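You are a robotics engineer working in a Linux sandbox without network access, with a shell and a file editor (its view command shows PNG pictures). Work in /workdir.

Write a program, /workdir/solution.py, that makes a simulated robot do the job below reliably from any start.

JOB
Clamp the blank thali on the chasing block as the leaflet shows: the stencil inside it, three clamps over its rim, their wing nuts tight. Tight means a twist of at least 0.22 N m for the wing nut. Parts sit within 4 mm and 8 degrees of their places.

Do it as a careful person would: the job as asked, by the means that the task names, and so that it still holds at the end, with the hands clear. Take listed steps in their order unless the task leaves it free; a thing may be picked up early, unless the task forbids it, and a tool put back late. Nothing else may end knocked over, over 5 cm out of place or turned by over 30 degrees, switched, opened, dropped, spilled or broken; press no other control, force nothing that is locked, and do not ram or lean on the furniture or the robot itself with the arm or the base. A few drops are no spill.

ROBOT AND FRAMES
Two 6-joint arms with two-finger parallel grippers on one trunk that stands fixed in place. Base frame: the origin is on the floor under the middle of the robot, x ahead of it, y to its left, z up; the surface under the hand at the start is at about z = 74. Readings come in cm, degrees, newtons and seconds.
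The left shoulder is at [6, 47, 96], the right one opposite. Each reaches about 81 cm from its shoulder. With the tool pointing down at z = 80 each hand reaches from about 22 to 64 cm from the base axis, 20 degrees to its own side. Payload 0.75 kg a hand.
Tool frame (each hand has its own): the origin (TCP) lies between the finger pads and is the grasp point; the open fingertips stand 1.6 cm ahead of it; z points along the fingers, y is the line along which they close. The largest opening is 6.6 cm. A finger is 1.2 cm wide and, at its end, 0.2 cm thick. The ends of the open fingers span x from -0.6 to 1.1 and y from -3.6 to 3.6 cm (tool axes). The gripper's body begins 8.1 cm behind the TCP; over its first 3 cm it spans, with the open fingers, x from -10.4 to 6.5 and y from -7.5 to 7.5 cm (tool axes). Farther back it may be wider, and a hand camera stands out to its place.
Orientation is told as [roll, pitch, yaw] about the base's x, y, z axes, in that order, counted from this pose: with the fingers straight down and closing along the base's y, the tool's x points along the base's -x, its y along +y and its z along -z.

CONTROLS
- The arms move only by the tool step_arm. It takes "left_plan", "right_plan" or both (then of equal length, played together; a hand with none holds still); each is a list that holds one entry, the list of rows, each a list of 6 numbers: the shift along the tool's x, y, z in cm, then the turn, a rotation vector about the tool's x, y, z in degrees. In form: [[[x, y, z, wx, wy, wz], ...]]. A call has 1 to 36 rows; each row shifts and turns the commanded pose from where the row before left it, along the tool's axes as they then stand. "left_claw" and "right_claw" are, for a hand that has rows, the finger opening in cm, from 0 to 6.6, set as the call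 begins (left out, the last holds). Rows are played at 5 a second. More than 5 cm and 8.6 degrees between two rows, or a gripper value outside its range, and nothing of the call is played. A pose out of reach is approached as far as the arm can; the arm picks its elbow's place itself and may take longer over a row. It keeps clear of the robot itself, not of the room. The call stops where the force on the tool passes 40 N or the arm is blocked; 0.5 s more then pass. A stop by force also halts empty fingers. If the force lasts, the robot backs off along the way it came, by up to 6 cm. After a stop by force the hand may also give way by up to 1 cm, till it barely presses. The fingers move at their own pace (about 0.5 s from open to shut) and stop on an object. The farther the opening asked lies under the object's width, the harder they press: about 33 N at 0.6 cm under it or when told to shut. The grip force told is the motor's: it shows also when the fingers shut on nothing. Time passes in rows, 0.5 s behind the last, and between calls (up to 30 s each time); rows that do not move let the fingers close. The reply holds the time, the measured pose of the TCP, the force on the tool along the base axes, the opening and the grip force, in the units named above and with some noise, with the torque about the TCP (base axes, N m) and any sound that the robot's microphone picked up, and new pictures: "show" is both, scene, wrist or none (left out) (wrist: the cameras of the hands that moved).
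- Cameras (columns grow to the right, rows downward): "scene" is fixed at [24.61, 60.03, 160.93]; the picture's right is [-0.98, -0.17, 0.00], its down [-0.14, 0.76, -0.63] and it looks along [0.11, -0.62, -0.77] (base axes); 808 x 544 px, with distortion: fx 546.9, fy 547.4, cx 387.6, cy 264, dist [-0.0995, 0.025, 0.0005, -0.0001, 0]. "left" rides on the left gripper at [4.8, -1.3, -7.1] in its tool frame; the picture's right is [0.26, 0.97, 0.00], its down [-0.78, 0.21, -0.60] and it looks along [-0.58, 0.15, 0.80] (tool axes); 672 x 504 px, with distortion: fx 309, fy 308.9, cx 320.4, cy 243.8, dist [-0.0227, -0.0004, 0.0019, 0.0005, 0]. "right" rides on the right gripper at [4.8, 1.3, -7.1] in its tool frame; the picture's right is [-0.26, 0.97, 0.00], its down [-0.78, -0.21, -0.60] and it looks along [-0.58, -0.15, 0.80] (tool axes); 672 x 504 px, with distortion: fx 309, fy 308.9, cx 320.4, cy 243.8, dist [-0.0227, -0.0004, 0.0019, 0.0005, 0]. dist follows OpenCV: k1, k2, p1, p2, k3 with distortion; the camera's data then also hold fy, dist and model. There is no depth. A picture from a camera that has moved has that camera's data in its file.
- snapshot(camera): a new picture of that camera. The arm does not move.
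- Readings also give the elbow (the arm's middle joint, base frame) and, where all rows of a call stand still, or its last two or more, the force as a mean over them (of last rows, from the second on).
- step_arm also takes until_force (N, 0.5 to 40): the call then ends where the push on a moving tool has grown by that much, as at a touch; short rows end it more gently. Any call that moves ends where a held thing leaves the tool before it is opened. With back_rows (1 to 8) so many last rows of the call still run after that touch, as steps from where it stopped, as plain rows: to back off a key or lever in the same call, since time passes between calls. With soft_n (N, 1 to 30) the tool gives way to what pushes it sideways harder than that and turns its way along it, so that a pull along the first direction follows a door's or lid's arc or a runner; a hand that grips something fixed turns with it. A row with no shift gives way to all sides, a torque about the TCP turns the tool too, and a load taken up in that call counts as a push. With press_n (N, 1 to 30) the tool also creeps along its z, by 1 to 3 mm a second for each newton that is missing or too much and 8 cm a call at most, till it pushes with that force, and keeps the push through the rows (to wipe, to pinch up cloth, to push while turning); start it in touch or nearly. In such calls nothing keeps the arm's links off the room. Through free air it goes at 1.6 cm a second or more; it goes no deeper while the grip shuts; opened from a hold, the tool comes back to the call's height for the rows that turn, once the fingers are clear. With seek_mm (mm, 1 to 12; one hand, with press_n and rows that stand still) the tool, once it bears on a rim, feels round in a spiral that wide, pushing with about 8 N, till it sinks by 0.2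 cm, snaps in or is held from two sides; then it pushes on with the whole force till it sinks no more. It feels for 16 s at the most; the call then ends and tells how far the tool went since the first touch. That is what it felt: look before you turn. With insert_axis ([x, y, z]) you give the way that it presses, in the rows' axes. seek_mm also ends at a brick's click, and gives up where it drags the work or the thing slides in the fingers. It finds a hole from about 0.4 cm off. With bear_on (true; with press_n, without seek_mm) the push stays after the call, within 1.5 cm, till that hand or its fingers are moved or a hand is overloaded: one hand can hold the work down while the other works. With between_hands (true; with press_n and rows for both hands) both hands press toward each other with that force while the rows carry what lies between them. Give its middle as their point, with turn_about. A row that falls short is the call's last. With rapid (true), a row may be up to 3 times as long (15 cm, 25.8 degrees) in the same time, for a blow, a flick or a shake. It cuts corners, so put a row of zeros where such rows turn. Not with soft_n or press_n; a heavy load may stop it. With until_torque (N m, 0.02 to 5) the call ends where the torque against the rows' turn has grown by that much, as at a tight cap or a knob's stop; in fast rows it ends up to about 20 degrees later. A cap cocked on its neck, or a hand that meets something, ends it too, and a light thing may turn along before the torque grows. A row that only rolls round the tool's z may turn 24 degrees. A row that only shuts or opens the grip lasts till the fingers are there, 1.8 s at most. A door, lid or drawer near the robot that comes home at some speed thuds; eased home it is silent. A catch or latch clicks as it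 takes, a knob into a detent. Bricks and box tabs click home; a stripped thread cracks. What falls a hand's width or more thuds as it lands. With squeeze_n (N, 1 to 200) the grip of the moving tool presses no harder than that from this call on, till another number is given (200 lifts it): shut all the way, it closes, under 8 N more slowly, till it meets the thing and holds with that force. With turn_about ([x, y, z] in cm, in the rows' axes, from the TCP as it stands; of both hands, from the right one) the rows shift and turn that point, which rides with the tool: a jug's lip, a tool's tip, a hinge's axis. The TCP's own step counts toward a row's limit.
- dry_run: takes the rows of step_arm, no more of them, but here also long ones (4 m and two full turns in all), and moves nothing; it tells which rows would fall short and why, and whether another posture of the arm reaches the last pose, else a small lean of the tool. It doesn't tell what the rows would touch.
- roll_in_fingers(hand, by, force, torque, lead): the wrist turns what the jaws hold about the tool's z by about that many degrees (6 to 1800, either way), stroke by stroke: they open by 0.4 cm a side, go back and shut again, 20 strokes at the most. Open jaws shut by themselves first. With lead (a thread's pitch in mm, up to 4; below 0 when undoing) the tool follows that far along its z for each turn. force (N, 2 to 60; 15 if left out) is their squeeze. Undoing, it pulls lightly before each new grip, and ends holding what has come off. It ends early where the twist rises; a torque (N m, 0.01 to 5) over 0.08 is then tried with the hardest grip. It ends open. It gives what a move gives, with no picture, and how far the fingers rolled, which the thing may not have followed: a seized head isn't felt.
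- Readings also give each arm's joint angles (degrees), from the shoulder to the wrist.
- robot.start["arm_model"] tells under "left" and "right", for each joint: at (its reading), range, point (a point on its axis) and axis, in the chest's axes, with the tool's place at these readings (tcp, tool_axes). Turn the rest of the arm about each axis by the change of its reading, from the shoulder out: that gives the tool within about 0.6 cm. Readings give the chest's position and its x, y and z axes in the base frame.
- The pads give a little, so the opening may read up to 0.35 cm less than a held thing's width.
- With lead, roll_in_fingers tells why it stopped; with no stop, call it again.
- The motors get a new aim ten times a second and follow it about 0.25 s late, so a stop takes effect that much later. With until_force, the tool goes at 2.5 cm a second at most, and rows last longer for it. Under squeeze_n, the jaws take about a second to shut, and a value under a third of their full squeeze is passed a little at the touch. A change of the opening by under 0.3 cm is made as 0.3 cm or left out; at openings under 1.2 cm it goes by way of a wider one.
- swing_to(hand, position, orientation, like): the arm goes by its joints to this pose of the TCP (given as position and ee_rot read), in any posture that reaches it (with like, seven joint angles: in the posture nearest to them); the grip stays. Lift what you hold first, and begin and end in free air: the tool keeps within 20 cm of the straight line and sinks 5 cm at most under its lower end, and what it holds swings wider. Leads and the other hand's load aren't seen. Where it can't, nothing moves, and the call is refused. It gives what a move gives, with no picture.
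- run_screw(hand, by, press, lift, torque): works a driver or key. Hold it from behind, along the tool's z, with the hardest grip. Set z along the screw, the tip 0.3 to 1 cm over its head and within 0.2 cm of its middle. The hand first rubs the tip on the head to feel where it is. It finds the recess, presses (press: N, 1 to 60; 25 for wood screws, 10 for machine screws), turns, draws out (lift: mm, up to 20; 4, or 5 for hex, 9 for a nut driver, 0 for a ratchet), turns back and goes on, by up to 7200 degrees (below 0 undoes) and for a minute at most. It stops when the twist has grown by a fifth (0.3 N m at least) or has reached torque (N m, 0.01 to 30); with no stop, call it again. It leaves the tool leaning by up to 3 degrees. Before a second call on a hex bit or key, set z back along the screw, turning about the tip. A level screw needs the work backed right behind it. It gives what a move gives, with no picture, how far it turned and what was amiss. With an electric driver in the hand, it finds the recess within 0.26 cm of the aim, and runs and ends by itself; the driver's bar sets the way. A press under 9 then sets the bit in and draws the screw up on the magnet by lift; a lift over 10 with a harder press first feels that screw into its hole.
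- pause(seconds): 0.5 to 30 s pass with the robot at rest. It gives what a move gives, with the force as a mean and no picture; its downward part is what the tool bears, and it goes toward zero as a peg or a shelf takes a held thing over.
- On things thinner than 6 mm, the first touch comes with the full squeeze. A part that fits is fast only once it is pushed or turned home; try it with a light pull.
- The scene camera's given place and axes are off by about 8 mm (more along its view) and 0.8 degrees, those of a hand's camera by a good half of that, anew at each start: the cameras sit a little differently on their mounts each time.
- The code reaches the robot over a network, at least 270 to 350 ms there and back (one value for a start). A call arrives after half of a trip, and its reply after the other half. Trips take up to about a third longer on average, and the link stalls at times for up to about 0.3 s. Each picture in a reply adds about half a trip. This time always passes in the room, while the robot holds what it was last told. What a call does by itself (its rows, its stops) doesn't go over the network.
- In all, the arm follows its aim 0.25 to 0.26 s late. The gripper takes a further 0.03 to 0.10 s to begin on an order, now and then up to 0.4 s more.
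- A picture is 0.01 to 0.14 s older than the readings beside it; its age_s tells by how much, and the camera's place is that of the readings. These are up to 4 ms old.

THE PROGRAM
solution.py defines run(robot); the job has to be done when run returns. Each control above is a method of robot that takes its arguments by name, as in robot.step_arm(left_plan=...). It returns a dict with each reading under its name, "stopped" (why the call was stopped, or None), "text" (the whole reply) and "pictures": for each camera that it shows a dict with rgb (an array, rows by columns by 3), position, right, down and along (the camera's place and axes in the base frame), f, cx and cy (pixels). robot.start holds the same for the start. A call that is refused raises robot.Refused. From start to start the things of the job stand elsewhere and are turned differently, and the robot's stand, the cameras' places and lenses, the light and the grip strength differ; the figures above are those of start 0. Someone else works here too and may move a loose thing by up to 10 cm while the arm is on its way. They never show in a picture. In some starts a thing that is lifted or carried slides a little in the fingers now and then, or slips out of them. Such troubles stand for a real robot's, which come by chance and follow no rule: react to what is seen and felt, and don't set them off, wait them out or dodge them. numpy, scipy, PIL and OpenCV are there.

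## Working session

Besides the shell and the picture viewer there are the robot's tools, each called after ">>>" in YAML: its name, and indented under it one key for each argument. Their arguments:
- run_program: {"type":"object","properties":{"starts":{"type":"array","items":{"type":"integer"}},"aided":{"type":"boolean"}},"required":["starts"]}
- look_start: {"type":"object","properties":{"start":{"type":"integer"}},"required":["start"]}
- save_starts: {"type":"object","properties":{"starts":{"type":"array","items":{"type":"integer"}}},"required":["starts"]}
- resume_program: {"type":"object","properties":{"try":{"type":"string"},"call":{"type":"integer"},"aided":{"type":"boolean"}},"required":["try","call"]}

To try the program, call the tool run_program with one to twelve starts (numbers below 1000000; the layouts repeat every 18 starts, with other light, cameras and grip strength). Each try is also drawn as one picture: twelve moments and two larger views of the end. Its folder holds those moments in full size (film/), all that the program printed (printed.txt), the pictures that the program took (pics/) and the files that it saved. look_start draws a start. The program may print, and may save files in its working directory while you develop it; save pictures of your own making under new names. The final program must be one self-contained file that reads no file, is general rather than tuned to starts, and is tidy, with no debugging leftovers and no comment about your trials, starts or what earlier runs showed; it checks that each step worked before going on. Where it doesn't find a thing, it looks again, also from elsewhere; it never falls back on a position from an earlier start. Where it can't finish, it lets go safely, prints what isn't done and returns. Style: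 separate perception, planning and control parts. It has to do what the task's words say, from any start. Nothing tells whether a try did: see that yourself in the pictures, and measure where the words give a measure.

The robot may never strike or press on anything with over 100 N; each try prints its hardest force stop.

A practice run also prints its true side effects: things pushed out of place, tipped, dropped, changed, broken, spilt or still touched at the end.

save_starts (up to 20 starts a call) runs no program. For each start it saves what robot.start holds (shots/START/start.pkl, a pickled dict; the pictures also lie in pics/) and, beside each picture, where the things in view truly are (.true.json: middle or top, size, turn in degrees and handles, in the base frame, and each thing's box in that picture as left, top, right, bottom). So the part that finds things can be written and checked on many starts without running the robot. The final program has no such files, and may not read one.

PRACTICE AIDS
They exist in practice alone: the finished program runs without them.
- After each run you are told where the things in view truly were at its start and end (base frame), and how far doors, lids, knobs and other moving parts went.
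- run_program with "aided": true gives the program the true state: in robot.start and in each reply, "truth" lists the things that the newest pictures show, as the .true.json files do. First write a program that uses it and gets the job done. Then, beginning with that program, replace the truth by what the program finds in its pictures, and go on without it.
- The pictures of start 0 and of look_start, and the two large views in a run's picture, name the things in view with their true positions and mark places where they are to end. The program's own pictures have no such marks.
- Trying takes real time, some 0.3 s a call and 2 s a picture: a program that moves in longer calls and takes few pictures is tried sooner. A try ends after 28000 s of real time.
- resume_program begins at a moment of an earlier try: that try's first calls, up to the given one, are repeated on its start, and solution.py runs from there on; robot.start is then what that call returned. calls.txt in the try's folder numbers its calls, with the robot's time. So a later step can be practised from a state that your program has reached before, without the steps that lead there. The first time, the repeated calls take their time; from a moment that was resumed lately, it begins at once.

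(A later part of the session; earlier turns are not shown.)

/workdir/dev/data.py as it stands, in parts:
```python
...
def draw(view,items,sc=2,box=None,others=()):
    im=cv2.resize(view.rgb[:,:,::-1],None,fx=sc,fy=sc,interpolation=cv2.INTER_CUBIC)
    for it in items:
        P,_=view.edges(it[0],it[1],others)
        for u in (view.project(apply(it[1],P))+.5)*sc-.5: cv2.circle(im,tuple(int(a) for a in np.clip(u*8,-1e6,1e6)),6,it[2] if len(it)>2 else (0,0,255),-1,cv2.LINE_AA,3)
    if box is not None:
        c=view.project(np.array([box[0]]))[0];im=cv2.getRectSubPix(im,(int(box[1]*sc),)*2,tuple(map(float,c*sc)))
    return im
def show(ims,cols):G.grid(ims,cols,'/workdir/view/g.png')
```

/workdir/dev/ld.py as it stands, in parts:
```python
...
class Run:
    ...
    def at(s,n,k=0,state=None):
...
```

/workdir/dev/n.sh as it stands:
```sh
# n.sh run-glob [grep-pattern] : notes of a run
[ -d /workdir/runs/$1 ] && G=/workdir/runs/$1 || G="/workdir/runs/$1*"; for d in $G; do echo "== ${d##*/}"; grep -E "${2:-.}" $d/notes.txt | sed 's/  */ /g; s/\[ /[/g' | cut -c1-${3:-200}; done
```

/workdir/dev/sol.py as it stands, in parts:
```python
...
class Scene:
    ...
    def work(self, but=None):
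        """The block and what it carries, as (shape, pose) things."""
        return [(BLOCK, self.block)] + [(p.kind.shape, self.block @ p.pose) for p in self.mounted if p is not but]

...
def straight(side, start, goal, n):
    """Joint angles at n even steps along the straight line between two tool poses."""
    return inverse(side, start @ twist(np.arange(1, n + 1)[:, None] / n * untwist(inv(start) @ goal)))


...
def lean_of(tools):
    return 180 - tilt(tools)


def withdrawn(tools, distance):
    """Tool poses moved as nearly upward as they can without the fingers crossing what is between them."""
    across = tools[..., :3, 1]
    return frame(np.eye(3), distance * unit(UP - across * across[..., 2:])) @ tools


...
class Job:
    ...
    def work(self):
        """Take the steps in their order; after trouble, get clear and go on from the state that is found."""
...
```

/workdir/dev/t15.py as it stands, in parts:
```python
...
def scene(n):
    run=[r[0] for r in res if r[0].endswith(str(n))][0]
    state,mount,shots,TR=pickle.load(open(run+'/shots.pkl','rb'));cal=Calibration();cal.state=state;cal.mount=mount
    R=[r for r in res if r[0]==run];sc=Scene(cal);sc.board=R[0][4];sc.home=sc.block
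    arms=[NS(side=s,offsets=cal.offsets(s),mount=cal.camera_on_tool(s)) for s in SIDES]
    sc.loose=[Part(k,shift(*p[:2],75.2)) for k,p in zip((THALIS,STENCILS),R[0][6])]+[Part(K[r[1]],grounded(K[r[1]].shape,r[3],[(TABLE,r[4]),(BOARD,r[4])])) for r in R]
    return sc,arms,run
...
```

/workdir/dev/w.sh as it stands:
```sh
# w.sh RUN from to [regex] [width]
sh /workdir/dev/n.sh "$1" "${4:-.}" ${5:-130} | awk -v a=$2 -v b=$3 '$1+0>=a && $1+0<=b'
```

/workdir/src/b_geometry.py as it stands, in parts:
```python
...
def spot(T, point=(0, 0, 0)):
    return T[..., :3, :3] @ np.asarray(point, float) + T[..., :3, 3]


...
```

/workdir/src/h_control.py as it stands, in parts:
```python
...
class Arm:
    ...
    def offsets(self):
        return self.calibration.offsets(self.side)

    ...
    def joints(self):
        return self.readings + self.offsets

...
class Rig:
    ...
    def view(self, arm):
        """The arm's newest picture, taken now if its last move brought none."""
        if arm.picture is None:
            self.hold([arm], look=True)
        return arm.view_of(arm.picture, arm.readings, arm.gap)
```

View /workdir/view/g.png

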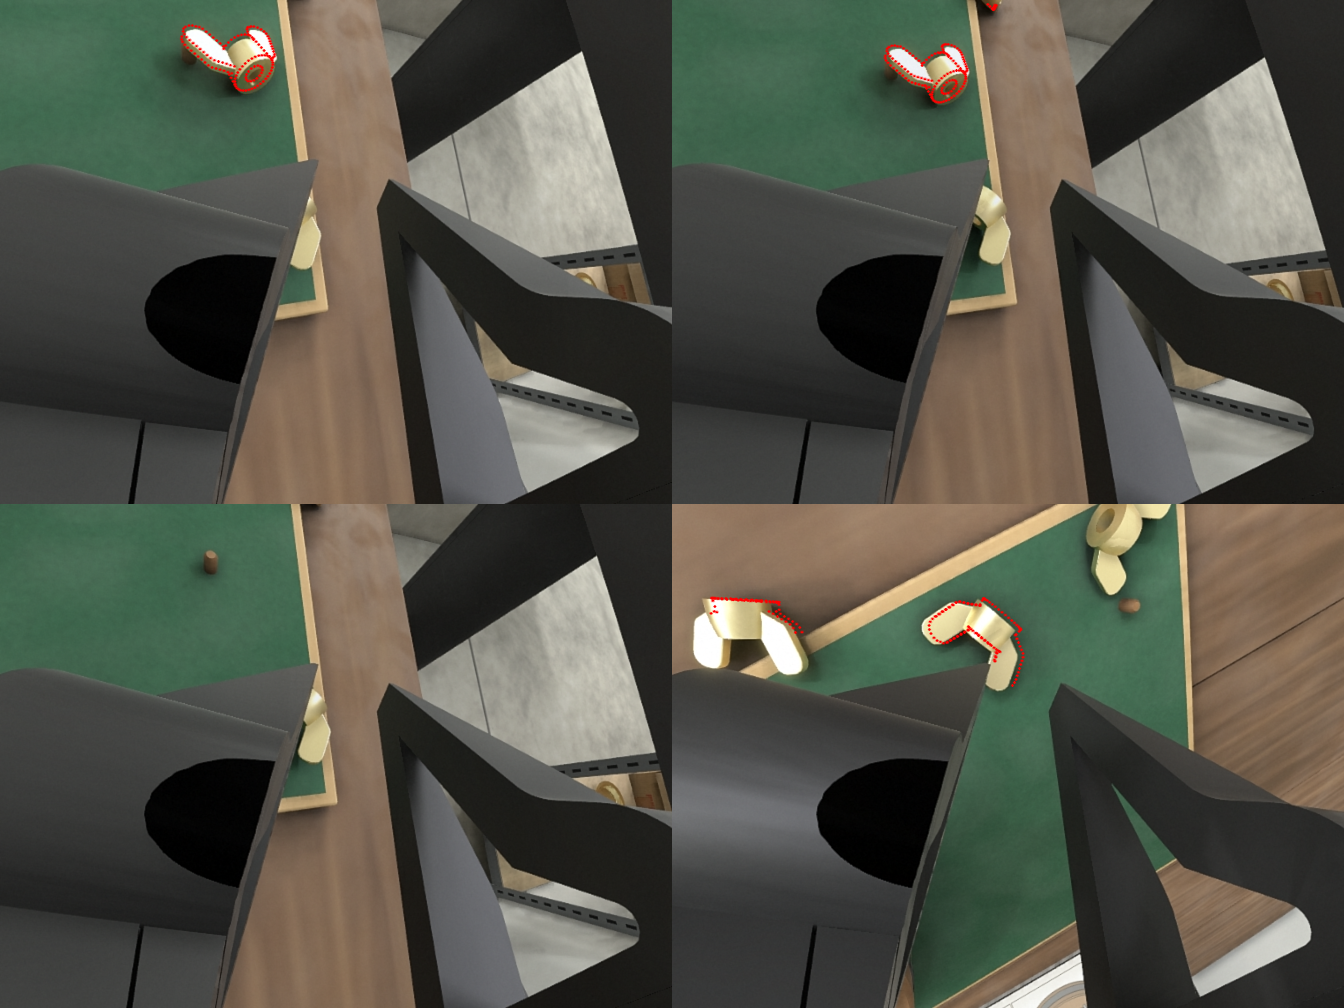

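```bash
cd /workdir; cat src/h_control.py src/f_planning.py
```

```text
# ======================================================================================
# Control
# ======================================================================================

class Friction:
    """How far each joint rests from its command: a bias less a half width in its direction of travel."""

    def __init__(self):
        self.state = np.array([[0, .2], [.5, 1.], [.1, .4], [0, .2], [0, .3], [0, .3]])
        self.doubt = np.tile(np.diag([.4, .25]) ** 2, (6, 1, 1))

    def lag(self, direction):
        return self.state[:, 0] - direction * self.state[:, 1]

    def learn(self, lag, direction, travel):
        self.doubt += np.diag([.06 ** 2 + min(travel / 60, .4) ** 2, .03 ** 2])
        for j in np.flatnonzero(direction):
            h = np.array([1, -direction[j]])
            gain = self.doubt[j] @ h / (h @ self.doubt[j] @ h + .16 ** 2)
            self.state[j] += gain * np.clip(lag[j] - h @ self.state[j], -1, 1)
            self.doubt[j] -= np.outer(gain, h @ self.doubt[j])
        self.state[:, 1] = np.clip(self.state[:, 1], .03, 2)


class Arm:
    """One arm's readings and command. Paths and poses are true ones, with the joint errors taken out."""
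    LEAST_STEP, LEAST_ELBOW = np.array([.04, .04, .06, .1, .1, .3]), 27.

    def __init__(self, side, reply, calibration):
        self.side, self.calibration, self.friction = side, calibration, Friction()
        self.outward = np.sign(SHOULDER[side][1])
        self.read(reply)
        self.aim, self.lens, self.cast, self.load = self.readings, self.picture, 0., None
        calibration.mount[side] = inv(self.tool) @ picture_pose(self.picture)

    def read(self, reply):
        turn = Rotation.from_euler('xyz', reply[self.side + '_ee_rot'], degrees=True).as_matrix()
        self.readings = inverse(self.side, frame(turn @ DOWN[:3, :3], reply[self.side + '_position']))
        self.gap = reply[self.side + '_finger_gap']
        self.torque = np.array(reply[self.side + '_torque'])
        self.picture = (reply.get('pictures') or {}).get(self.side)

    @property
    def offsets(self):
        return self.calibration.offsets(self.side)

    @property
    def mount(self):
        return self.calibration.camera_on_tool(self.side)

    @property
    def joints(self):
        return self.readings + self.offsets

    @property
    def tool(self):
        return forward(self.side, self.joints)

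    @property
    def carried(self):
        """The load, if there is one, as a list of (shape, pose) things."""
        return [(self.load.kind.shape, self.tool @ self.load.pose)] if self.load else []

    def view_of(self, picture, readings, gap):
        view = View(picture, self.calibration.camera(self.side, readings), self.cast)
        view.hidden = view.silhouette(finger_shape(gap), view.pose @ inv(self.calibration.mount[self.side]), 4)
        return view

    def share_shown(self, points, gap):
        """The share of some points in the tool's frame that the camera sees past the fingers."""
        view = self.view_of(self.lens, self.readings, gap)
        return view.cells(view.pixels(apply(inv(self.mount), points)))[2].mean(-1)

    @property
    def twisting(self):
        """The torque against a clockwise roll of the tool."""
        return -self.torque @ self.tool[:3, 2]

    def aims(self, path):
        """Commands that make the joints follow the path in spite of friction, and their last directions."""
        at, aim, direction, aims = self.readings, self.aim, np.zeros(6), []
        for goal in path - self.offsets:
            moving = np.abs(goal - at) > self.LEAST_STEP
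            direction = np.where(moving, np.sign(goal - at), direction)
            at = np.where(moving, goal, at)
            aim = np.where(moving, goal - self.friction.lag(direction), aim)
            aims.append(aim)
        return np.array(aims), direction

    def bent(self, aims):
        """Commands kept short of full stretch, where the elbow could snap through and stay there."""
        short = inverse(self.side, forward(self.side, aims), self.LEAST_ELBOW)
        return np.where(aims[:, 2:3] < self.LEAST_ELBOW, short, aims)

    def rows(self, aims):
        poses = forward(self.side, np.r_[[self.aim], aims])
        return untwist(inv(poses[:-1]) @ poses[1:]).round(5)


def row_load(rows):
    """Each row's size as a share of the largest one allowed."""
    roll_only = (rows[:, :5] == 0).all(1)
    return np.maximum(norm(rows[:, :3], axis=1) / 4.8, norm(rows[:, 3:], axis=1) / np.where(roll_only, 23, 8.3))


class Rig:
    """Both arms, moved through step_arm."""

    def __init__(self, robot):
        self.robot, self.calibration = robot, Calibration()
        self.arms = {side: Arm(side, robot.start, self.calibration) for side in SIDES}

    def command(self, aims, claws=None, look=False, **options):
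        """Play joint commands ({arm: rows of angles}); tell why the robot stopped short, if it did."""
        aims = {arm: arm.bent(a) for arm, a in aims.items()}
        loads = np.max([row_load(arm.rows(a)) for arm, a in aims.items()], 0)
        marks = np.concatenate([k + np.linspace(0, 1, int(load * 1.05) + 2)[1:] if load > 1 else [k + 1]
                                for k, load in enumerate(loads)] + [[len(loads)]] * look)
        aims = {arm: np.stack([np.interp(marks, np.arange(len(a) + 1), joint) for joint in np.r_[[arm.aim], a].T], 1)
                for arm, a in aims.items()}
        options.update({arm.side + '_claw': float(np.clip(gap, 0, OPEN)) for arm, gap in (claws or {}).items()})
        for start in range(0, len(marks), 36):
            part = {arm: a[start:start + 36] for arm, a in aims.items()}
            plans = {arm.side + '_plan': [arm.rows(a).tolist()] for arm, a in part.items()}
            show = 'wrist' if look and start + 36 >= len(marks) else 'none'
            try:
                reply = self.robot.step_arm(show=show, **plans, **options)
            except self.robot.Refused as refusal:
                raise Trouble(f'move refused: {refusal}')
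            shortfalls = (line for line in reply['text'].splitlines() if 'out of reach' in line)
            stop = reply['stopped'] or next(shortfalls, None)
            for arm in self.arms.values():
                arm.read(reply)
            for arm, a in part.items():
                arm.aim = arm.readings if stop else a[-1]
            if stop:
                return stop
        return None

    def follow(self, paths, free=True, **options):
        """Move along joint paths ({arm: path}). Moves in free air teach the friction model."""
        plans = {arm: arm.aims(path) for arm, path in paths.items()}
        before = {arm: arm.readings for arm in paths}
        stop = self.command({arm: aims for arm, (aims, _) in plans.items()}, **options)
        if free and not stop:
            for arm, (_, direction) in plans.items():
                arm.friction.learn(arm.readings - arm.aim, direction, norm((arm.readings - before[arm])[:5]))
        return stop

    def line(self, arm, goal, speed=1., **options):
        """Move the tool straight to a pose, by up to so many cm a row."""
        x = untwist(inv(arm.tool) @ goal)
        n = int(max(norm(x[:3]) / speed, norm(x[3:]) / 5)) + 1
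        path = straight(arm.side, arm.tool, goal, n)
        jump = np.abs(np.diff(np.r_[[arm.joints], path], axis=0)).max()
        if path[:, 2].min() < min(20, arm.joints[2] - 1) or jump > 40:
            raise Trouble('the arm cannot go straight there')
        return self.follow({arm: path}, **options)

    def settle(self, arm, goal, within=.08, height=.15, tries=7):
        """Correct the tool's pose in free air till it is close enough."""
        for _ in range(tries):
            miss = spot(goal) - spot(arm.tool)
            if norm(miss[:2]) < within and abs(miss[2]) < height and norm(untwist(inv(arm.tool) @ goal)[3:]) < 1.2:
                return
            if self.line(arm, goal):
                return

    def nudge(self, arm, goal):
        """Correct what is left of an error where the fingers may be in touch, without pressing deeper."""
        miss = spot(goal) - spot(arm.tool)
        if norm(miss) > .12:
            self.line(arm, shift(*np.clip(.7 * miss, -.2, .2)) @ goal, free=False)

    def roll(self, arm, degrees, pace, **options):
        """Turn the last joint alone, by so many degrees a row."""
        steps = np.linspace(0, degrees, int(abs(degrees) / pace) + 2)[1:]
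        return self.command({arm: arm.aim + np.outer(steps, np.eye(6)[5])}, **options)

    def relax(self, arms):
        """Take the strain out of arms that have been pushing, so that they stay put when they let go."""
        aims = {arm: np.linspace(arm.aim, arm.readings - arm.friction.lag(0), 4)[1:] for arm in arms}
        return self.command(aims)

    def hold(self, arms, rows=1, **options):
        return self.command({arm: np.tile(arm.aim, (rows, 1)) for arm in arms}, **options)

    def view(self, arm):
        """The arm's newest picture, taken now if its last move brought none."""
        if arm.picture is None:
            self.hold([arm], look=True)
        return arm.view_of(arm.picture, arm.readings, arm.gap)
# ======================================================================================
# Planning: room, postures and paths
# ======================================================================================

JOINT_LOW = np.array([-120, -60, 35, -165, 18, -168])
JOINT_HIGH = np.array([120, 64, 160, 165, 119, 168])
JOINT_EASE = np.array([10, 8, 16, 30, 22, 20])


def strain(arm, tools, start=0., haste=0.):
    """Zero for an easy posture, growing toward the joints' limits, infinite beyond them.
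    With haste, each degree of travel from the start counts that much."""
    q = inverse(arm.side, tools)
    margin = np.minimum(q - arm.offsets - JOINT_LOW, JOINT_HIGH + arm.offsets - q) / JOINT_EASE
    cramp = np.where((margin > 0).all(-1), (np.maximum(1 - margin, 0) ** 2).sum(-1), np.inf)
    return cramp + haste * norm(q - start, axis=-1)


def clearance(things, tools, balls):
    """The least room left round the balls, for each of the tool's poses."""
    points = apply(tools, balls[..., :3])
    room = np.min([shape.distance(apply(inv(pose), points.reshape(-1, 3))) for shape, pose in things], 0)
    return (room.reshape(points.shape[:-1]) - balls[..., 3]).min(-1)


def cheapest(costs, penalty, batch=150):
    """Index and total of the least cost plus penalty; the penalty is slow to work out, and never negative."""
    order = np.argsort(costs)[:np.isfinite(costs).sum()]
    choice, least = None, np.inf
    for start in range(0, len(order), batch):
        some = order[start:start + batch]
        if costs[some[0]] >= least:
            break
        totals = costs[some] + penalty(some)
        if totals.min() < least:
            choice, least = some[totals.argmin()], totals.min()
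    return choice, least


def crowding(room, wish):
    return np.where(room > 0, np.maximum(1 - room / wish, 0) ** 2, np.inf)


def viewpoint(arm, things, target, distance, slant=0., unlike=()):
    """A tool pose whose camera sees the target between the open fingers, from about so far off the vertical."""
    sight = unit(spot(inv(arm.mount), (.9, 0, FINGER_TIP)))
    heading, lean, roll, scale = grid(np.arange(0, 360, 30), np.arange(0, 61, 12), np.arange(0, 360, 20), (1, 1.25))
    cameras = (shift(*target) @ rot('z', heading) @ rot('y', 180 + lean) @ rot('z', roll)
               @ shift(z=-distance * scale) @ swing(sight, UP))
    tools = cameras @ inv(arm.mount)
    costs = strain(arm, tools, arm.joints, 1 / 150) + ((lean - slant) / 25) ** 2 + 3 * (scale - 1)
    for eye in unlike:
        costs += 4 * np.maximum(1 - arccos(unit(spot(cameras) - target) @ unit(eye - target)) / 45, 0)
    balls = hand_balls(arm.side, OPEN)
    choice, _ = cheapest(costs, lambda i: crowding(clearance(things, tools[i], balls) - 1.2, 2))
    if choice is None:
        raise Trouble('no place to look from')
    return tools[choice]


def paced(side, path, speed):
    """Resample a joint path into rows that start and end gently, at up to so many cm a row."""
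    steps = untwist(inv(forward(side, path[:-1])) @ forward(side, path[1:]))
    length = np.maximum(norm(steps[:, :3], axis=1) / speed, norm(steps[:, 3:], axis=1) / 6.5)
    length = np.r_[0, np.cumsum(length + 1e-6)]
    n = int(length[-1]) + 3
    pace = np.minimum(np.minimum(np.arange(1, n + 1) / 2, np.arange(n, 0, -1) ** 1.5 / 6), 1)
    return np.stack([np.interp(np.cumsum(pace) / pace.sum() * length[-1], length, joint) for joint in path.T], 1)


def detours(start, goal, t):
    """Joint paths: the direct one, ones with the shoulder raised, and ever wider random ones."""
    raised = np.multiply.outer((2, 4, 6, 9, 12, 16, 21, 28), [[0, -1, 0, 0, 0, 0]] * 2)
    noise = np.random.default_rng(0).normal(size=(200, 2, 6)) * (.5, .4, .7, .3, .5, .5) - (0, .5, 0, 0, 0, 0)
    first, last = np.r_[raised, np.linspace(2, 26, len(noise))[:, None, None] * noise].swapaxes(0, 1)[:, :, None]
    across, arch = np.clip((t - .12) / .76, 0, 1), np.minimum(np.minimum(t, 1 - t) / .2, 1)
    arched = start + (goal - start) * across + arch * (first + (last - first) * across)
    paths = np.r_[[start + (goal - start) * t], arched]
    low, high = np.min([start, goal, JOINT_LOW], 0) - 1, np.max([start, goal, JOINT_HIGH], 0) + 1
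    return paths[((paths > low) & (paths < high)).all((1, 2))]


def route(side, start, goal, things, balls):
    """A short, low joint path that keeps off the things, or at least no nearer to them than its ends."""
    t = np.linspace(0, 1, 51)[:, None]
    wishes = []
    for thing in things:
        ends = clearance([thing], forward(side, np.array([start, goal])), balls) - .15
        wishes.append(np.minimum(1.5, (ends + 10 * np.maximum(np.c_[t, 1 - t] - .06, 0)).min(1)))
    paths = detours(start, goal, t)
    tools = forward(side, paths)
    effort = norm(np.diff(paths, axis=1), axis=2).sum(1) / 4 + np.maximum(tools[..., 2, 3].max(1) - 90, 0)
    choice, least = None, .6
    for k in np.argsort(effort):
        lack = 0
        for thing, wish in zip(things, wishes):
            if lack < least:
                lack = max(lack, (wish - clearance([thing], tools[k], balls)).max())
        if lack < least:
            choice, least = paths[k], lack
        if least <= 0:
            break
    if choice is None:
        raise Trouble('no free way there')
    return choice


def straight(side, start, goal, n):
    """Joint angles at n even steps along the straight line between two tool poses."""
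    return inverse(side, start @ twist(np.arange(1, n + 1)[:, None] / n * untwist(inv(start) @ goal)))
```

```bash
cd /workdir/dev; cat > a_tmp.py <<'E'
from t25 import *
r=Run('032_start163')
for n in (74,75,76,77,78,79):
    j=r.at(n,k=9); 
    for a in j.arms:
        if a.side=='left' or True:
            print(n,a.side,a.joints.round(1),spot(a.tool).round(1),a.gap)
j=r.at(77,k=9)
for a in j.arms:
    print(straight(a.side,a.tool,withdrawn(a.tool,6),6).round(1))
E
python3 a_tmp.py; cd ..; sh dev/w.sh 032_start163 53 80 '' 200 | head -40
```

```text
74 left [-63.8  61.6  29.8   5.9  92.   45.9] [33.4 -4.2 84.5] 0.26
74 right [ 14.2 -23.8 120.   -0.4  82.7  15.2] [ 28.8 -41.4 102.7] 6.6
75 left [-63.9  61.6  30.1   5.8  91.7  45.7] [33.3 -4.2 84.3] 0.26
75 right [ 14.2 -23.8 120.   -0.4  82.7  15.2] [ 28.8 -41.4 102.7] 6.6
76 left [-64.   61.4  31.4   5.8  90.7  45.8] [33.2 -4.2 83.8] 0.26
76 right [ 14.2 -23.8 120.   -0.4  82.7  15.2] [ 28.8 -41.4 102.7] 6.6
77 left [-64.   60.8  31.7   5.8  90.5  45.7] [33.2 -4.3 84.3] 2.38
77 right [ 14.2 -23.9 120.   -0.4  82.7  15.2] [ 28.8 -41.4 102.7] 6.6
78 left [-64.1  60.8  31.7   5.8  90.5  45.8] [33.2 -4.3 84.3] 3.66
78 right [ 14.2 -23.9 120.   -0.4  82.7  15.2] [ 28.8 -41.4 102.7] 6.6
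79 left [-64.3  60.7  22.7   5.8  99.2  46.8] [32.9 -4.3 89. ] 3.66
79 right [ 14.2 -23.9 120.   -0.4  82.7  15.2] [ 28.8 -41.4 102.7] 6.6
[[-64.1  60.5  30.4   5.8  92.1  45.9]
 [-64.1  60.4  28.8   5.9  93.9  46. ]
 [-64.1  60.4  26.7   5.9  95.8  46.2]
 [-64.1  60.8  24.2   5.9  98.   46.4]
 [-64.2  61.6  20.5   5.9 100.8  46.7]
 [-64.2  65.3  11.2   6.1 106.4  47.3]]
[[ 14.2 -24.1 118.3  -0.4  84.6  15.2]
 [ 14.2 -24.2 116.4  -0.4  86.6  15.2]
 [ 14.2 -24.2 114.6  -0.4  88.5  15.2]
 [ 14.2 -24.2 112.6  -0.4  90.4  15.2]
 [ 14.2 -24.1 110.7  -0.4  92.3  15.2]
 [ 14.2 -24.  108.6  -0.4  94.2  15.2]]
53 inspect wing nut [29.5 20. 75.97] 0.58 [30.43 19.78 76.2 ] 93.93
53 PLAN thali left 0.23 seated True move [0. -0. 0.] at [44.86 24.67 76.44] 1.11 width 0.20 shown 1.00 leans 4.49 3.78
54 pre 0.82 55 [-0.01 0.02 -0.1 ]
56 down [0. -0.06 -0.2 ]
57 gap 0.30 0.20
58 grip 0.70 25 0.26 [-0.02 -0.09 0.16 4.49 0.79 0.34]
58 mount 0.18 None
59 grip 0.61 28 0.33 [-0.16 0.07 -0.02 -6.38 -7.43 -1.67]
59 block 0.46 24 [-0.01 -0.07 0.16 0.17 0.23 0. ]
59 aim 0.45 24 [-0.06 -0.15 0.08] [0.18 0.11 6.76 -2.92 -8.87 -0.23]
65 grip 0.73 27 0.26 [-0.18 -0.01 1.06 1.03 -0.51 0.07]
65 block 0.60 10 [0.02 -0.06 0.09 -0.34 0.05 0. ]
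65 aim 0.58 10 [-0.03 -0.11 0.04] [-0.17 -0.12 -0.07 -0.8 0.94 0.01]
69 grip 0.80 29 0.26 [0.01 -0.04 0.43 2.38 -3.31 -0.14]
69 block 0.62 19 [-0.27 -0.3 -0.18 -1.52 -1.38 -0. ]
69 aim 0.44 18 [-0.06 -0.16 0.04] [0.06 -0.26 0.79 -4.24 0.41 0.02]
73 grip 0.78 30 0.26 [-0.04 -0.05 0.16 0.03 0.31 0.52]
73 block 0.70 19 [-0.18 -0.17 -0.08 -2.2 -1.48 -0. ]
73 aim 0.57 16 [-0.1 -0.14 -0.01] [-0.06 0.06 1. 0.24 0.35 -0. ]
74 lower 0 [0.1 0.05 0.7 ] [0. 0.] 0.26
75 lower 0 [0. 0.01 0.57] [-0.07 -0.03] 0.26
76 lower 0 [-0.07 0.03 0.05] [-0.07 -0.04] 0.26
77 TROUBLE Trouble('the arm cannot go straight there')
```

```bash
cd /workdir/dev; cat > a_tmp.py <<'E'
from t25 import *
r=Run('032_start163')
ims=[]
for n in (54,58,59,65):
    j=r.at(n,k=9)
    v=r.view(n)
    a=v.arm
    print(n,a.side,a.joints.round(1),spot(a.tool).round(1),lean_of(a.tool).round(1),a.offsets.round(1),spot(j.scene.block).round(1))
    ims.append(draw(v,j.scene.work()+a.carried,1,None))
show(ims,2)
E
python3 a_tmp.py
```

```text
54 left [-39.   22.2 106.7  -3.7  47.5  23.8] [37.7 20.2 82.8] 4.6 [ 0.   0.3 -0.3  0.3  1.5 -0.1] [41.3 -6.6 75.2]
58 left [-39.   22.3 106.9  -3.8  48.   23.4] [37.3 20.3 82.6] 4.0 [ 0.   0.3 -0.3  0.3  1.5 -0.1] [41.3 -6.6 75.2]
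59 left [-61.7  47.4  50.5   0.1  76.2  47.6] [33.4 -4.  88. ] 6.0 [ 0.   0.3 -0.3  0.3  1.5 -0.1] [41.3 -6.6 75.2]
65 left [-62.2  61.8  31.3   0.8  90.5  47. ] [33.2 -4.1 83.4] 3.7 [ 0.   0.3 -0.3  0.3  1.5 -0.1] [41.3 -6.6 75.2]
```

View /workdir/view/g.png

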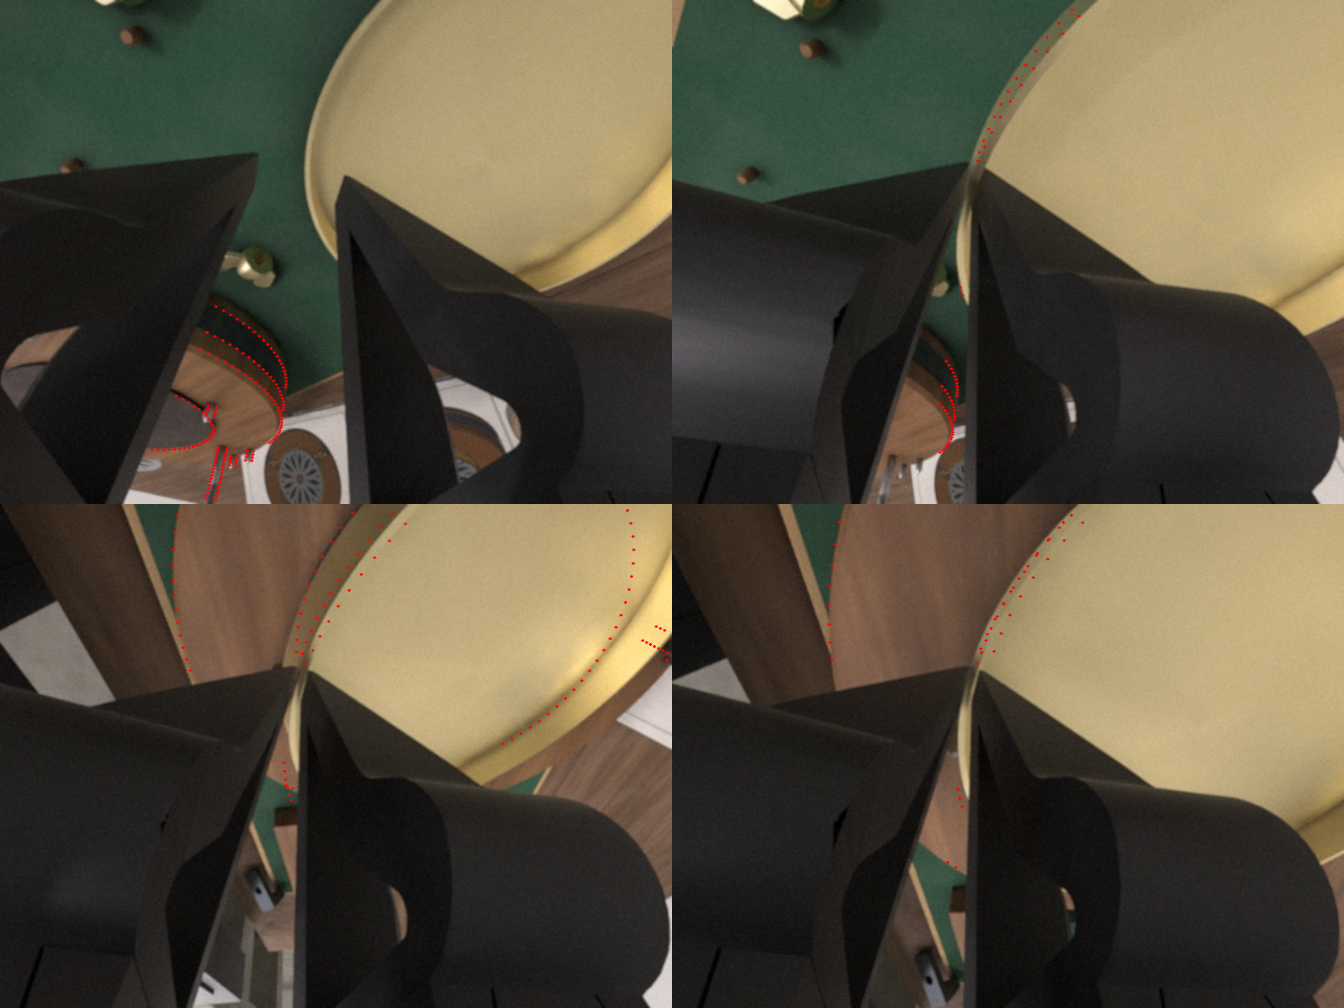

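```bash
cd /workdir; for d in runs/029_* runs/030_* runs/031_* runs/032_*; do [ -f $d/notes.txt ] && awk -v d=$(basename $d) '/PLAN thali/{p=$4" "$5" lean "$(NF-1)" "$NF; n=0} /PLAN stencil/{exit} / grip /&&p{g=g" "$4} / aim /{a=a" "$4} /SEAT thali/{s=$4" "$5" "$6" "$7} /TROUBLE/{t=t"T"} END{print d,p,"| grip",g,"| aim",a,"|",s,t}' $d/notes.txt; done | cut -c1-170
```

```text
029_start114 left 0.15 lean 0.20 0.33 | grip  27 28 28 | aim  35 24 | 0.94 [ 0.06 -0.11 
029_start115 left 0.38 lean 17.89 18.32 | grip  30 31 31 | aim  88 67 | 0.93 [-0.14 0.03 0.09 
029_start116 left 0.83 lean 35.96 35.89 | grip  56 56 57 | aim  49 25 | 0.96 [ 0.21 0.16 
029_start118 left 0.50 lean 23.94 24.25 | grip  22 24 24 | aim  24 22 | 0.84 [0.12 0.09 0.05 
029_start119 left 0.67 lean 30.01 30.01 | grip  17 17 17 | aim  25 16 | 0.95 [-0.19 0.04 0.07 
029_start120 left 0.63 lean 29.98 30.02 | grip  41 46 46 | aim  47 22 | 0.96 [-0.12 0.02 0.06 
029_start121 left 0.19 lean 0.76 0.79 | grip  27 27 26 26 | aim  37 21 24 | 0.95 [ 0.03 0.12 
029_start123 left 0.15 lean 0.08 0.19 | grip  29 29 28 | aim  51 18 | 0.91 [ 0.1 -0.12 
029_start124 left 0.14 lean 0.14 0.29 | grip  25 25 25 | aim  39 28 | 0.96 [ 0. -0.15 
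030_start115 left 0.38 lean 18.11 17.85 | grip  10 10 10 | aim  15 13 | 0.94 [ 0.1 -0.13 
030_start116 left 0.83 lean 35.83 35.94 | grip  51 55 55 | aim  61 32 | 0.95 [-0.01 -0.03 0.07 
030_start128 left 0.63 lean 29.90 30.01 | grip  32 31 31 | aim  31 27 | 0.95 [-0.1 -0.08 0.08 
030_start129 left 0.68 lean 29.90 30.13 | grip  32 33 33 | aim  34 24 | 0.94 [-0.13 -0.09 0.09 
030_start130 left 0.69 lean 29.96 29.99 | grip  18 18 18 | aim  30 20 | 0.96 [ 0.12 0.12 
030_start131 left 0.45 lean 24.03 23.82 | grip  14 13 13 | aim  22 25 | 0.95 [-0.05 -0.18 0.08 
030_start137 left 0.66 lean 29.97 29.92 | grip  16 16 16 | aim  24 20 | 0.90 [-0.04 0.21 0.09 
030_start138 left 0.63 lean 29.96 30.07 | grip  63 65 66 | aim  47 29 | 0.96 [ 0.11 0.13 
030_start143 left 0.55 lean 24.00 23.70 | grip  22 22 22 | aim  26 21 | 0.96 [-0.05 0.09 0.09 
031_start130 left 0.69 lean 29.95 30.05 | grip  18 18 18 | aim  29 22 | 0.96 [-0.01 0.11 0.09 
031_start137 right 0.01 lean 0.16 0.05 | grip  17 16 16 42 42 42 | aim  22 20 53 20 | 0.96 [ 0.03 -0.07 TT
031_start138 left 0.63 lean 29.99 30.11 | grip  66 68 68 | aim  54 36 | 0.95 [-0.06 0.04 0.1 
031_start139 left 0.19 lean 0.67 0.68 | grip  27 30 33 32 | aim  39 30 24 | 0.95 [-0.11 0.03 0.1 
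031_start144 left 0.14 lean 0.16 0.29 | grip  16 16 16 | aim  31 15 | 0.95 [ 0.05 0.01 
031_start146 right 0.00 lean 0.35 0.33 | grip  16 15 15 31 31 32 | aim  19 16 87 68 | 0.95 [ 0.08 -0.03 T
031_start147 left 0.68 lean 29.93 30.11 | grip  62 64 65 | aim  56 35 | 0.96 [ 0.15 0.04 
031_start149 left 0.45 lean 24.06 23.76 | grip  13 13 13 | aim  20 21 | 0.92 [-0.01 -0.15 0.12 
031_start152 left 0.83 lean 35.94 35.98 | grip  57 59 59 | aim  84 37 | 0.95 [-0.06 0.03 0.08 
032_start138 left 0.63 lean 29.95 30.09 | grip  66 66 68 68 68 | aim  57 31 42 34 | 0.95 [-0.07 -0.09 0.09 
032_start153 left 0.16 lean 0.12 0.47 | grip  42 41 42 | aim  88 53 | 0.95 [ 0.15 0.09 
032_start154 left 0.50 lean 23.92 24.35 | grip  23 23 21 | aim  24 20 | 0.95 [-0.06 0.03 0.04 
032_start156 left 0.63 lean 30.03 30.17 | grip  19 19 17 | aim  26 20 | 0.91 [ 0.02 0.16 
032_start158 left 0.31 lean 11.95 11.97 | grip  26 26 22 23 22 | aim  21 20 | 0.93 [-0.15 0.17 0.1 
032_start160 left 0.14 lean 0.03 0.22 | grip  12 12 11 13 11 11 11 11 | aim  15 14 14 16 13 14 | 0.95 [ 0.17 -0.08 TT
032_start163 left 0.23 lean 4.49 3.78 | grip  25 28 27 29 30 | aim  24 10 18 16 |  T
032_start167 left 0.45 lean 24.06 23.83 | grip  12 12 12 | aim  21 18 | 0.82 [ 0. -0.27 
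032_start168 left 0.17 lean 0.10 0.22 | grip  25 25 25 | aim  33 24 | 0.94 [-0.05 0.18 0.09 T
```

```bash
cd /workdir; for s in 031_start137 031_start146 032_start160 032_start168; do echo $s; awk '/PLAN thali/{p=1} /PLAN stencil/{exit} p&&/TROUBLE|grip|aim|SEAT|PLAN|lower/' runs/$s/notes.txt | cut -c1-130; done; grep -n "THALI\b" -A14 src/c_models.py | sed -n 1,80p
```

```text
031_start137
52 PLAN thali left 0.66 seated True move [ 0.  0. -0.] at [56.8  30.58 76.14] 0.09 width 0.20 shown 1.00 leans 29.93 29.92
58 grip 0.72 17 0.21 [-0.07 -0.    0.03 -0.72 -1.88  0.84]
59 grip 0.73 16 0.19 [-0.03 -0.06  0.05  0.47 -0.55  0.54]
59 aim 0.71 22 [-0.14 -0.   -0.01] [-0.42  0.02  4.8  -0.33  2.19  0.01]
63 grip 0.71 16 0.19 [-0.01 -0.01  0.01 -0.01 -0.1  -0.03]
63 aim 0.49 20 [-0.09  0.01 -0.03] [-0.01 -0.05  1.34 -0.19 -0.27 -0.  ]
64 lower 0 [-0.04 -0.02  1.33] [0. 0.] 0.17
65 lower 1 [ 0.   -0.05  1.27] [0.03 0.02] 0.17
66 lower 2 [ 0.17 -0.11  1.18] [0.03 0.06] 0.17
70 SEAT thali 0.90 [ 0.02  0.28  0.08  0.11 -0.06 -8.  ]
70 TROUBLE Trouble('the thali does not sit on its seat')
76 TROUBLE Trouble('the block is not where it was')
80 PLAN thali right 0.01 seated True move [0. 0. 0.] at [52.78 -4.76 81.18] 0.12 width 0.20 shown 1.00 leans 0.16 0.05
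88 grip 0.86 42 0.23 [-0.09  0.07  0.09 -4.35  0.27 -2.19]
89 grip 0.88 42 0.23 [ 0.    0.01 -0.03 -0.2  -0.07  0.03]
89 aim 0.84 53 [-0.04  0.08 -0.12] [ 0.06  0.07  5.92 -0.49  0.    0.  ]
92 grip 0.89 42 0.23 [-0.    0.   -0.01 -0.    0.01 -0.07]
92 aim 0.73 20 [0.01 0.02 0.11] [-0.05 -0.18  1.02  0.21 -0.04  0.  ]
93 lower 0 [-0.08 -0.12  0.67] [0. 0.] 0.23
94 lower 0 [-0.16 -0.01  0.15] [0.05 0.08] 0.23
98 SEAT thali 0.96 [ 0.03 -0.07  0.08  0.18 -0.12  0.  ]
031_start146
53 PLAN thali left 0.63 seated True move [-0.  0.  0.] at [55.52 20.4  76.12] 0.13 width 0.20 shown 1.00 leans 30.01 29.89
58 grip 0.66 16 0.27 [ 0.05  0.03  0.01 -0.62 -0.86  1.07]
59 grip 0.70 15 0.27 [-0.01 -0.01  0.01 -0.25 -0.6  -0.13]
59 aim 0.77 19 [ 0.01 -0.03 -0.  ] [ 0.1   0.13  5.55  0.94  0.43 -0.  ]
62 grip 0.70 15 0.27 [-0.   -0.   -0.   -0.02 -0.09 -0.06]
62 aim 0.65 16 [ 0.01 -0.01  0.  ] [-0.04 -0.09  1.21  0.19 -0.08  0.  ]
63 lower 0 [-0.09 -0.02  0.85] [0. 0.] 0.26
64 lower 0 [-0.09 -0.    0.82] [0.06 0.01] 0.26
65 lower 1 [0.02 0.01 0.72] [0.13 0.02] 0.26
66 lower 2 [ 0.04 -0.01  0.56] [0.12 0.01] 0.26
67 lower 0 [ 0.1  -0.03  0.57] [0.09 0.02] 0.26
68 lower 1 [0.11 0.01 0.45] [0.02 0.04] 0.26
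69 lower 0 [ 0.11 -0.02  0.51] [-0.06  0.03] 0.26
70 lower 1 [0.09 0.   0.19] [-0.14  0.05] 0.27
71 lower 0 [ 0.07 -0.    0.09] [-0.2   0.05] 0.27
75 SEAT thali 0.96 [ 0.29  0.04  0.03 -0.13  0.1  -0.  ]
75 TROUBLE Trouble('the thali does not sit on its seat')
78 PLAN thali right 0.00 seated True move [ 0.  0. -0.] at [51.99 -5.16 81.07] 0.16 width 0.20 shown 1.00 leans 0.35 0.33
85 grip 0.75 31 0.26 [ 0.19  0.04  0.77  4.15 -3.67 -0.13]
86 grip 0.74 31 0.26 [-0.01 -0.    0.04 -0.29 -0.58 -0.21]
86 aim 0.81 87 [-0.05  0.04  0.  ] [ 0.01 -0.03  6.04  0.07  0.49 -0.  ]
89 grip 0.74 32 0.26 [-0.   -0.   -0.    0.05  0.15 -0.07]
89 aim 0.68 68 [-0.05  0.07 -0.02] [ 0.02 -0.04  1.47  0.17  0.04 -0.  ]
90 lower 0 [0.17 0.18 1.46] [0. 0.] 0.26
91 lower 1 [ 0.01 -0.    0.97] [-0.12 -0.13] 0.26
92 lower 0 [ 0.01 -0.03  0.93] [-0.13 -0.13] 0.26
93 lower 1 [-0.02 -0.    0.66] [-0.13 -0.1 ] 0.26
94 lower 0 [-0.11 -0.07  0.58] [-0.12 -0.1 ] 0.27
95 lower 1 [0.21 0.14 0.71] [-0.05 -0.06] 0.26
96 lower 2 [-0.    0.02  0.03] [-0.19 -0.15] 0.31
100 SEAT thali 0.95 [ 0.08 -0.03  0.1  -0.17 -0.08  8.  ]
032_start160
52 PLAN thali left 0.14 seated True move [ 0. -0.  0.] at [49.79 25.37 76.06] 0.21 width 0.20 shown 1.00 leans 0.14 0.30
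59 grip 0.68 12 0.26 [ -0.18   0.02   0.73  12.42 -15.48   1.66]
60 grip 0.48 12 0.26 [-0.01 -0.03 -0.03  0.56  0.23 -0.3 ]
60 aim 0.64 15 [ 0.01  0.11 -0.01] [ 0.02  0.37  5.75  0.97 -0.2   0.  ]
66 grip 0.68 11 0.40 [ 0.04 -0.05  0.01  0.12  0.53  1.32]
66 aim 0.61 14 [ 0.08  0.12 -0.02] [ 0.02 -0.39  1.54 -0.75 -0.7  -0.  ]
69 grip 0.72 13 0.41 [  0.78   0.04   0.54  12.17 -12.38   0.55]
69 aim 0.58 14 [ 0.07  0.12 -0.02] [ 0.32 -0.77  2.76 15.45 -7.91  1.07]
73 TROUBLE Trouble('the thali has slipped')
83 PLAN thali left 0.14 seated True move [0. 0. 0.] at [49.68 25.53 76.12] 0.32 width 0.20 shown 1.00 leans 0.53 0.41
89 TROUBLE Trouble('the thali has slipped')
102 PLAN thali left 0.14 seated True move [0. 0. 0.] at [49.41 25.8  76.11] 0.21 width 0.20 shown 1.00 leans 0.03 0.22
107 grip 0.68 11 0.20 [ -0.79  -0.03   0.18  12.14 -11.81   1.6 ]
108 grip 0.56 11 0.20 [-0.01 -0.03 -0.01  0.01  0.01  0.05]
108 aim 0.60 16 [ 0.09  0.11 -0.02] [ 0.2   0.04  5.56  0.58 -0.5   0.  ]
114 grip 0.68 11 0.38 [ 0.02  0.05 -0.06  0.43  0.1  -0.06]
114 aim 0.46 13 [ 0.1   0.13 -0.02] [-0.19 -0.19  1.55 -0.26 -0.51 -0.  ]
117 grip 0.69 11 0.35 [ 0.   -0.04  0.02 -0.24  0.    0.55]
117 aim 0.52 14 [ 0.09  0.13 -0.02] [-0.   -0.11  1.29 -0.12  0.29  0.  ]
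118 lower 0 [-0.03 -0.05  0.88] [0. 0.] 0.38
119 lower 0 [0.04 0.01 0.67] [0.02 0.03] 0.40
120 lower 0 [ 0.06 -0.01  0.4 ] [-0.    0.03] 0.42
121 lower 0 [-0.    0.05 -0.15] [-0.05  0.03] 0.46
125 SEAT thali 0.95 [ 0.17 -0.08  0.11 -0.18  0.16  8.  ]
032_start168
57 PLAN thali left 0.15 seated True move [-0. -0.  0.] at [51.57 27.29 76.5 ] 0.20 width 0.20 shown 1.00 leans 0.23 0.33
59 TROUBLE Trouble('the thali is no longer there')
72 PLAN thali left 0.17 seated True move [ 0.  0. -0.] at [47.02 25.25 76.5 ] 0.30 width 0.20 shown 1.00 leans 0.10 0.22
80 grip 0.78 25 0.21 [ 0.33 -0.11  0.87 -4.38 -7.05  0.78]
81 grip 0.68 25 0.21 [ 0.02  0.02  0.   -0.68  1.86 -0.42]
81 aim 0.59 33 [-0.02  0.   -0.01] [-0.1   0.11  5.91  2.28  0.12 -0.  ]
84 grip 0.77 25 0.21 [-0.01  0.01 -0.01 -0.12 -0.31  0.31]
84 aim 0.50 24 [-0.05 -0.03 -0.  ] [-0.1  -0.01  1.43 -0.48 -0.01 -0.  ]
85 lower 0 [0.12 0.03 1.29] [0. 0.] 0.21
86 lower 0 [ 0.11 -0.09  1.13] [-0.08 -0.02] 0.21
87 lower 0 [ 0.03 -0.06  1.1 ] [-0.16  0.04] 0.21
88 lower 1 [-0.   -0.02  0.87] [-0.18  0.09] 0.21
89 lower 0 [-0.03  0.02  0.6 ] [-0.18  0.1 ] 0.23
90 lower 0 [-0.06  0.01  0.66] [-0.16  0.08] 0.23
91 lower 1 [ 0.02 -0.02  0.49] [-0.11  0.08] 0.23
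92 lower 0 [ 0.07 -0.06  0.37] [-0.13  0.09] 0.25
93 lower 0 [-0.01 -0.03  0.17] [-0.18  0.14] 0.25
94 lower 0 [-0.03 -0.02  0.14] [-0.18  0.16] 0.25
98 SEAT thali 0.94 [-0.05  0.18  0.09 -0.01 -0.    0.  ]
272:THALI, STENCIL, CLAMP, NUT, HAND = thali_shape(), stencil_shape(), clamp_shape(), nut_shape(), hand_shape()
273-BARE_STENCIL = stencil_shape(leaves=False)
274-TABLE = Shape().solid(corners((-200, 200), (-200, 200), (-30, -BOARD_HEIGHT)))
275-UNSEEN = Shape().solid(corners((0, 200), (-200, 200), (70, 87))).solid(corners((60, 200), (-200, 200), (70, 101)))
276-CLUTTER = Shape().solid(corners((-35, 15), (-60, 60), (0, 3.3)))
277-LEAFLET_ZONE = Shape().solid([(x, y, z) for x, z in ((15, -2), (22, 26), (60, 26), (60, -2)) for y in (-36, 36)])
278-
279-
280-@dataclass(frozen=True)
281-class Colour:
282-    """A range of tones: two hue ratios with their tolerance, and bounds of brightness."""
283-    hue: tuple
284-    tolerance: tuple
285-    brightness: tuple
286-
--
359:THALIS = Kind('thali', THALI, BRASS, 8., 1, PAD_TOP, 10, .6, 6., 1.,
360-              [Pinch(turned([(8.26, 0, 1.55), (8.46, 0, 1.55)], *range(0, 360, 15)), 0, (2.2,), (1.,), (0,))])
361-STENCILS = Kind('stencil', STENCIL, STEEL, 8., 1, PAD_TOP + THALI_FLOOR, LEAF_PITCH, 1.7, 6., 1.,
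362-                [Pinch(turned([(-KNOB_RADIUS, 0, 2.15), (KNOB_RADIUS, 0, 2.15)], *range(0, 180, 15)),
363-                       0, (2.2,), (.8,), (0,))])
364-CLAMPS = Kind('clamp', CLAMP, BLACK_STEEL, 1.6, 3, BLOCK_TOP, 360, 2.6, 5.5, .85,
365-              [Pinch([[(1.9, -1, 2.6), (1.9, 1, 2.6)]]),
366-               Pinch([[(x, -1, 2.9), (x, 1, 2.9)] for x in (.6, -1.2)], .5, depths=(.55,)),
367-               Pinch([[(CLAMP_NOSE, 0, 2.8), (CLAMP_HEEL, 0, 2.8)]], .6),
368-               Pinch([[(-1.2, 0, 2.3), (-1.2, 0, 3.2)], [(2.2, 0, 0), (2.2, 0, 3.2)], [(1.7, 0, 1), (2.7, 0, 1)]], .8,
369-                     depths=(.7,))],
370-              ((.47, 0, .88), (0, 1, 0), (0, -1, 0), (-1, 0, 0)), 16,
371-              [turn_about((.05, 0, 2.75), axis, 180) for axis in np.eye(3)]
372-              + [turn_about((2.7, 0, 3.2), (1, 0, 1), 180)])
373-NUTS = Kind('wing nut', NUT, BRASS, 1.2, 3, STUD_TOP - NUT_LEAD, 15, NUT_LEAD, 3.5, .45,
```

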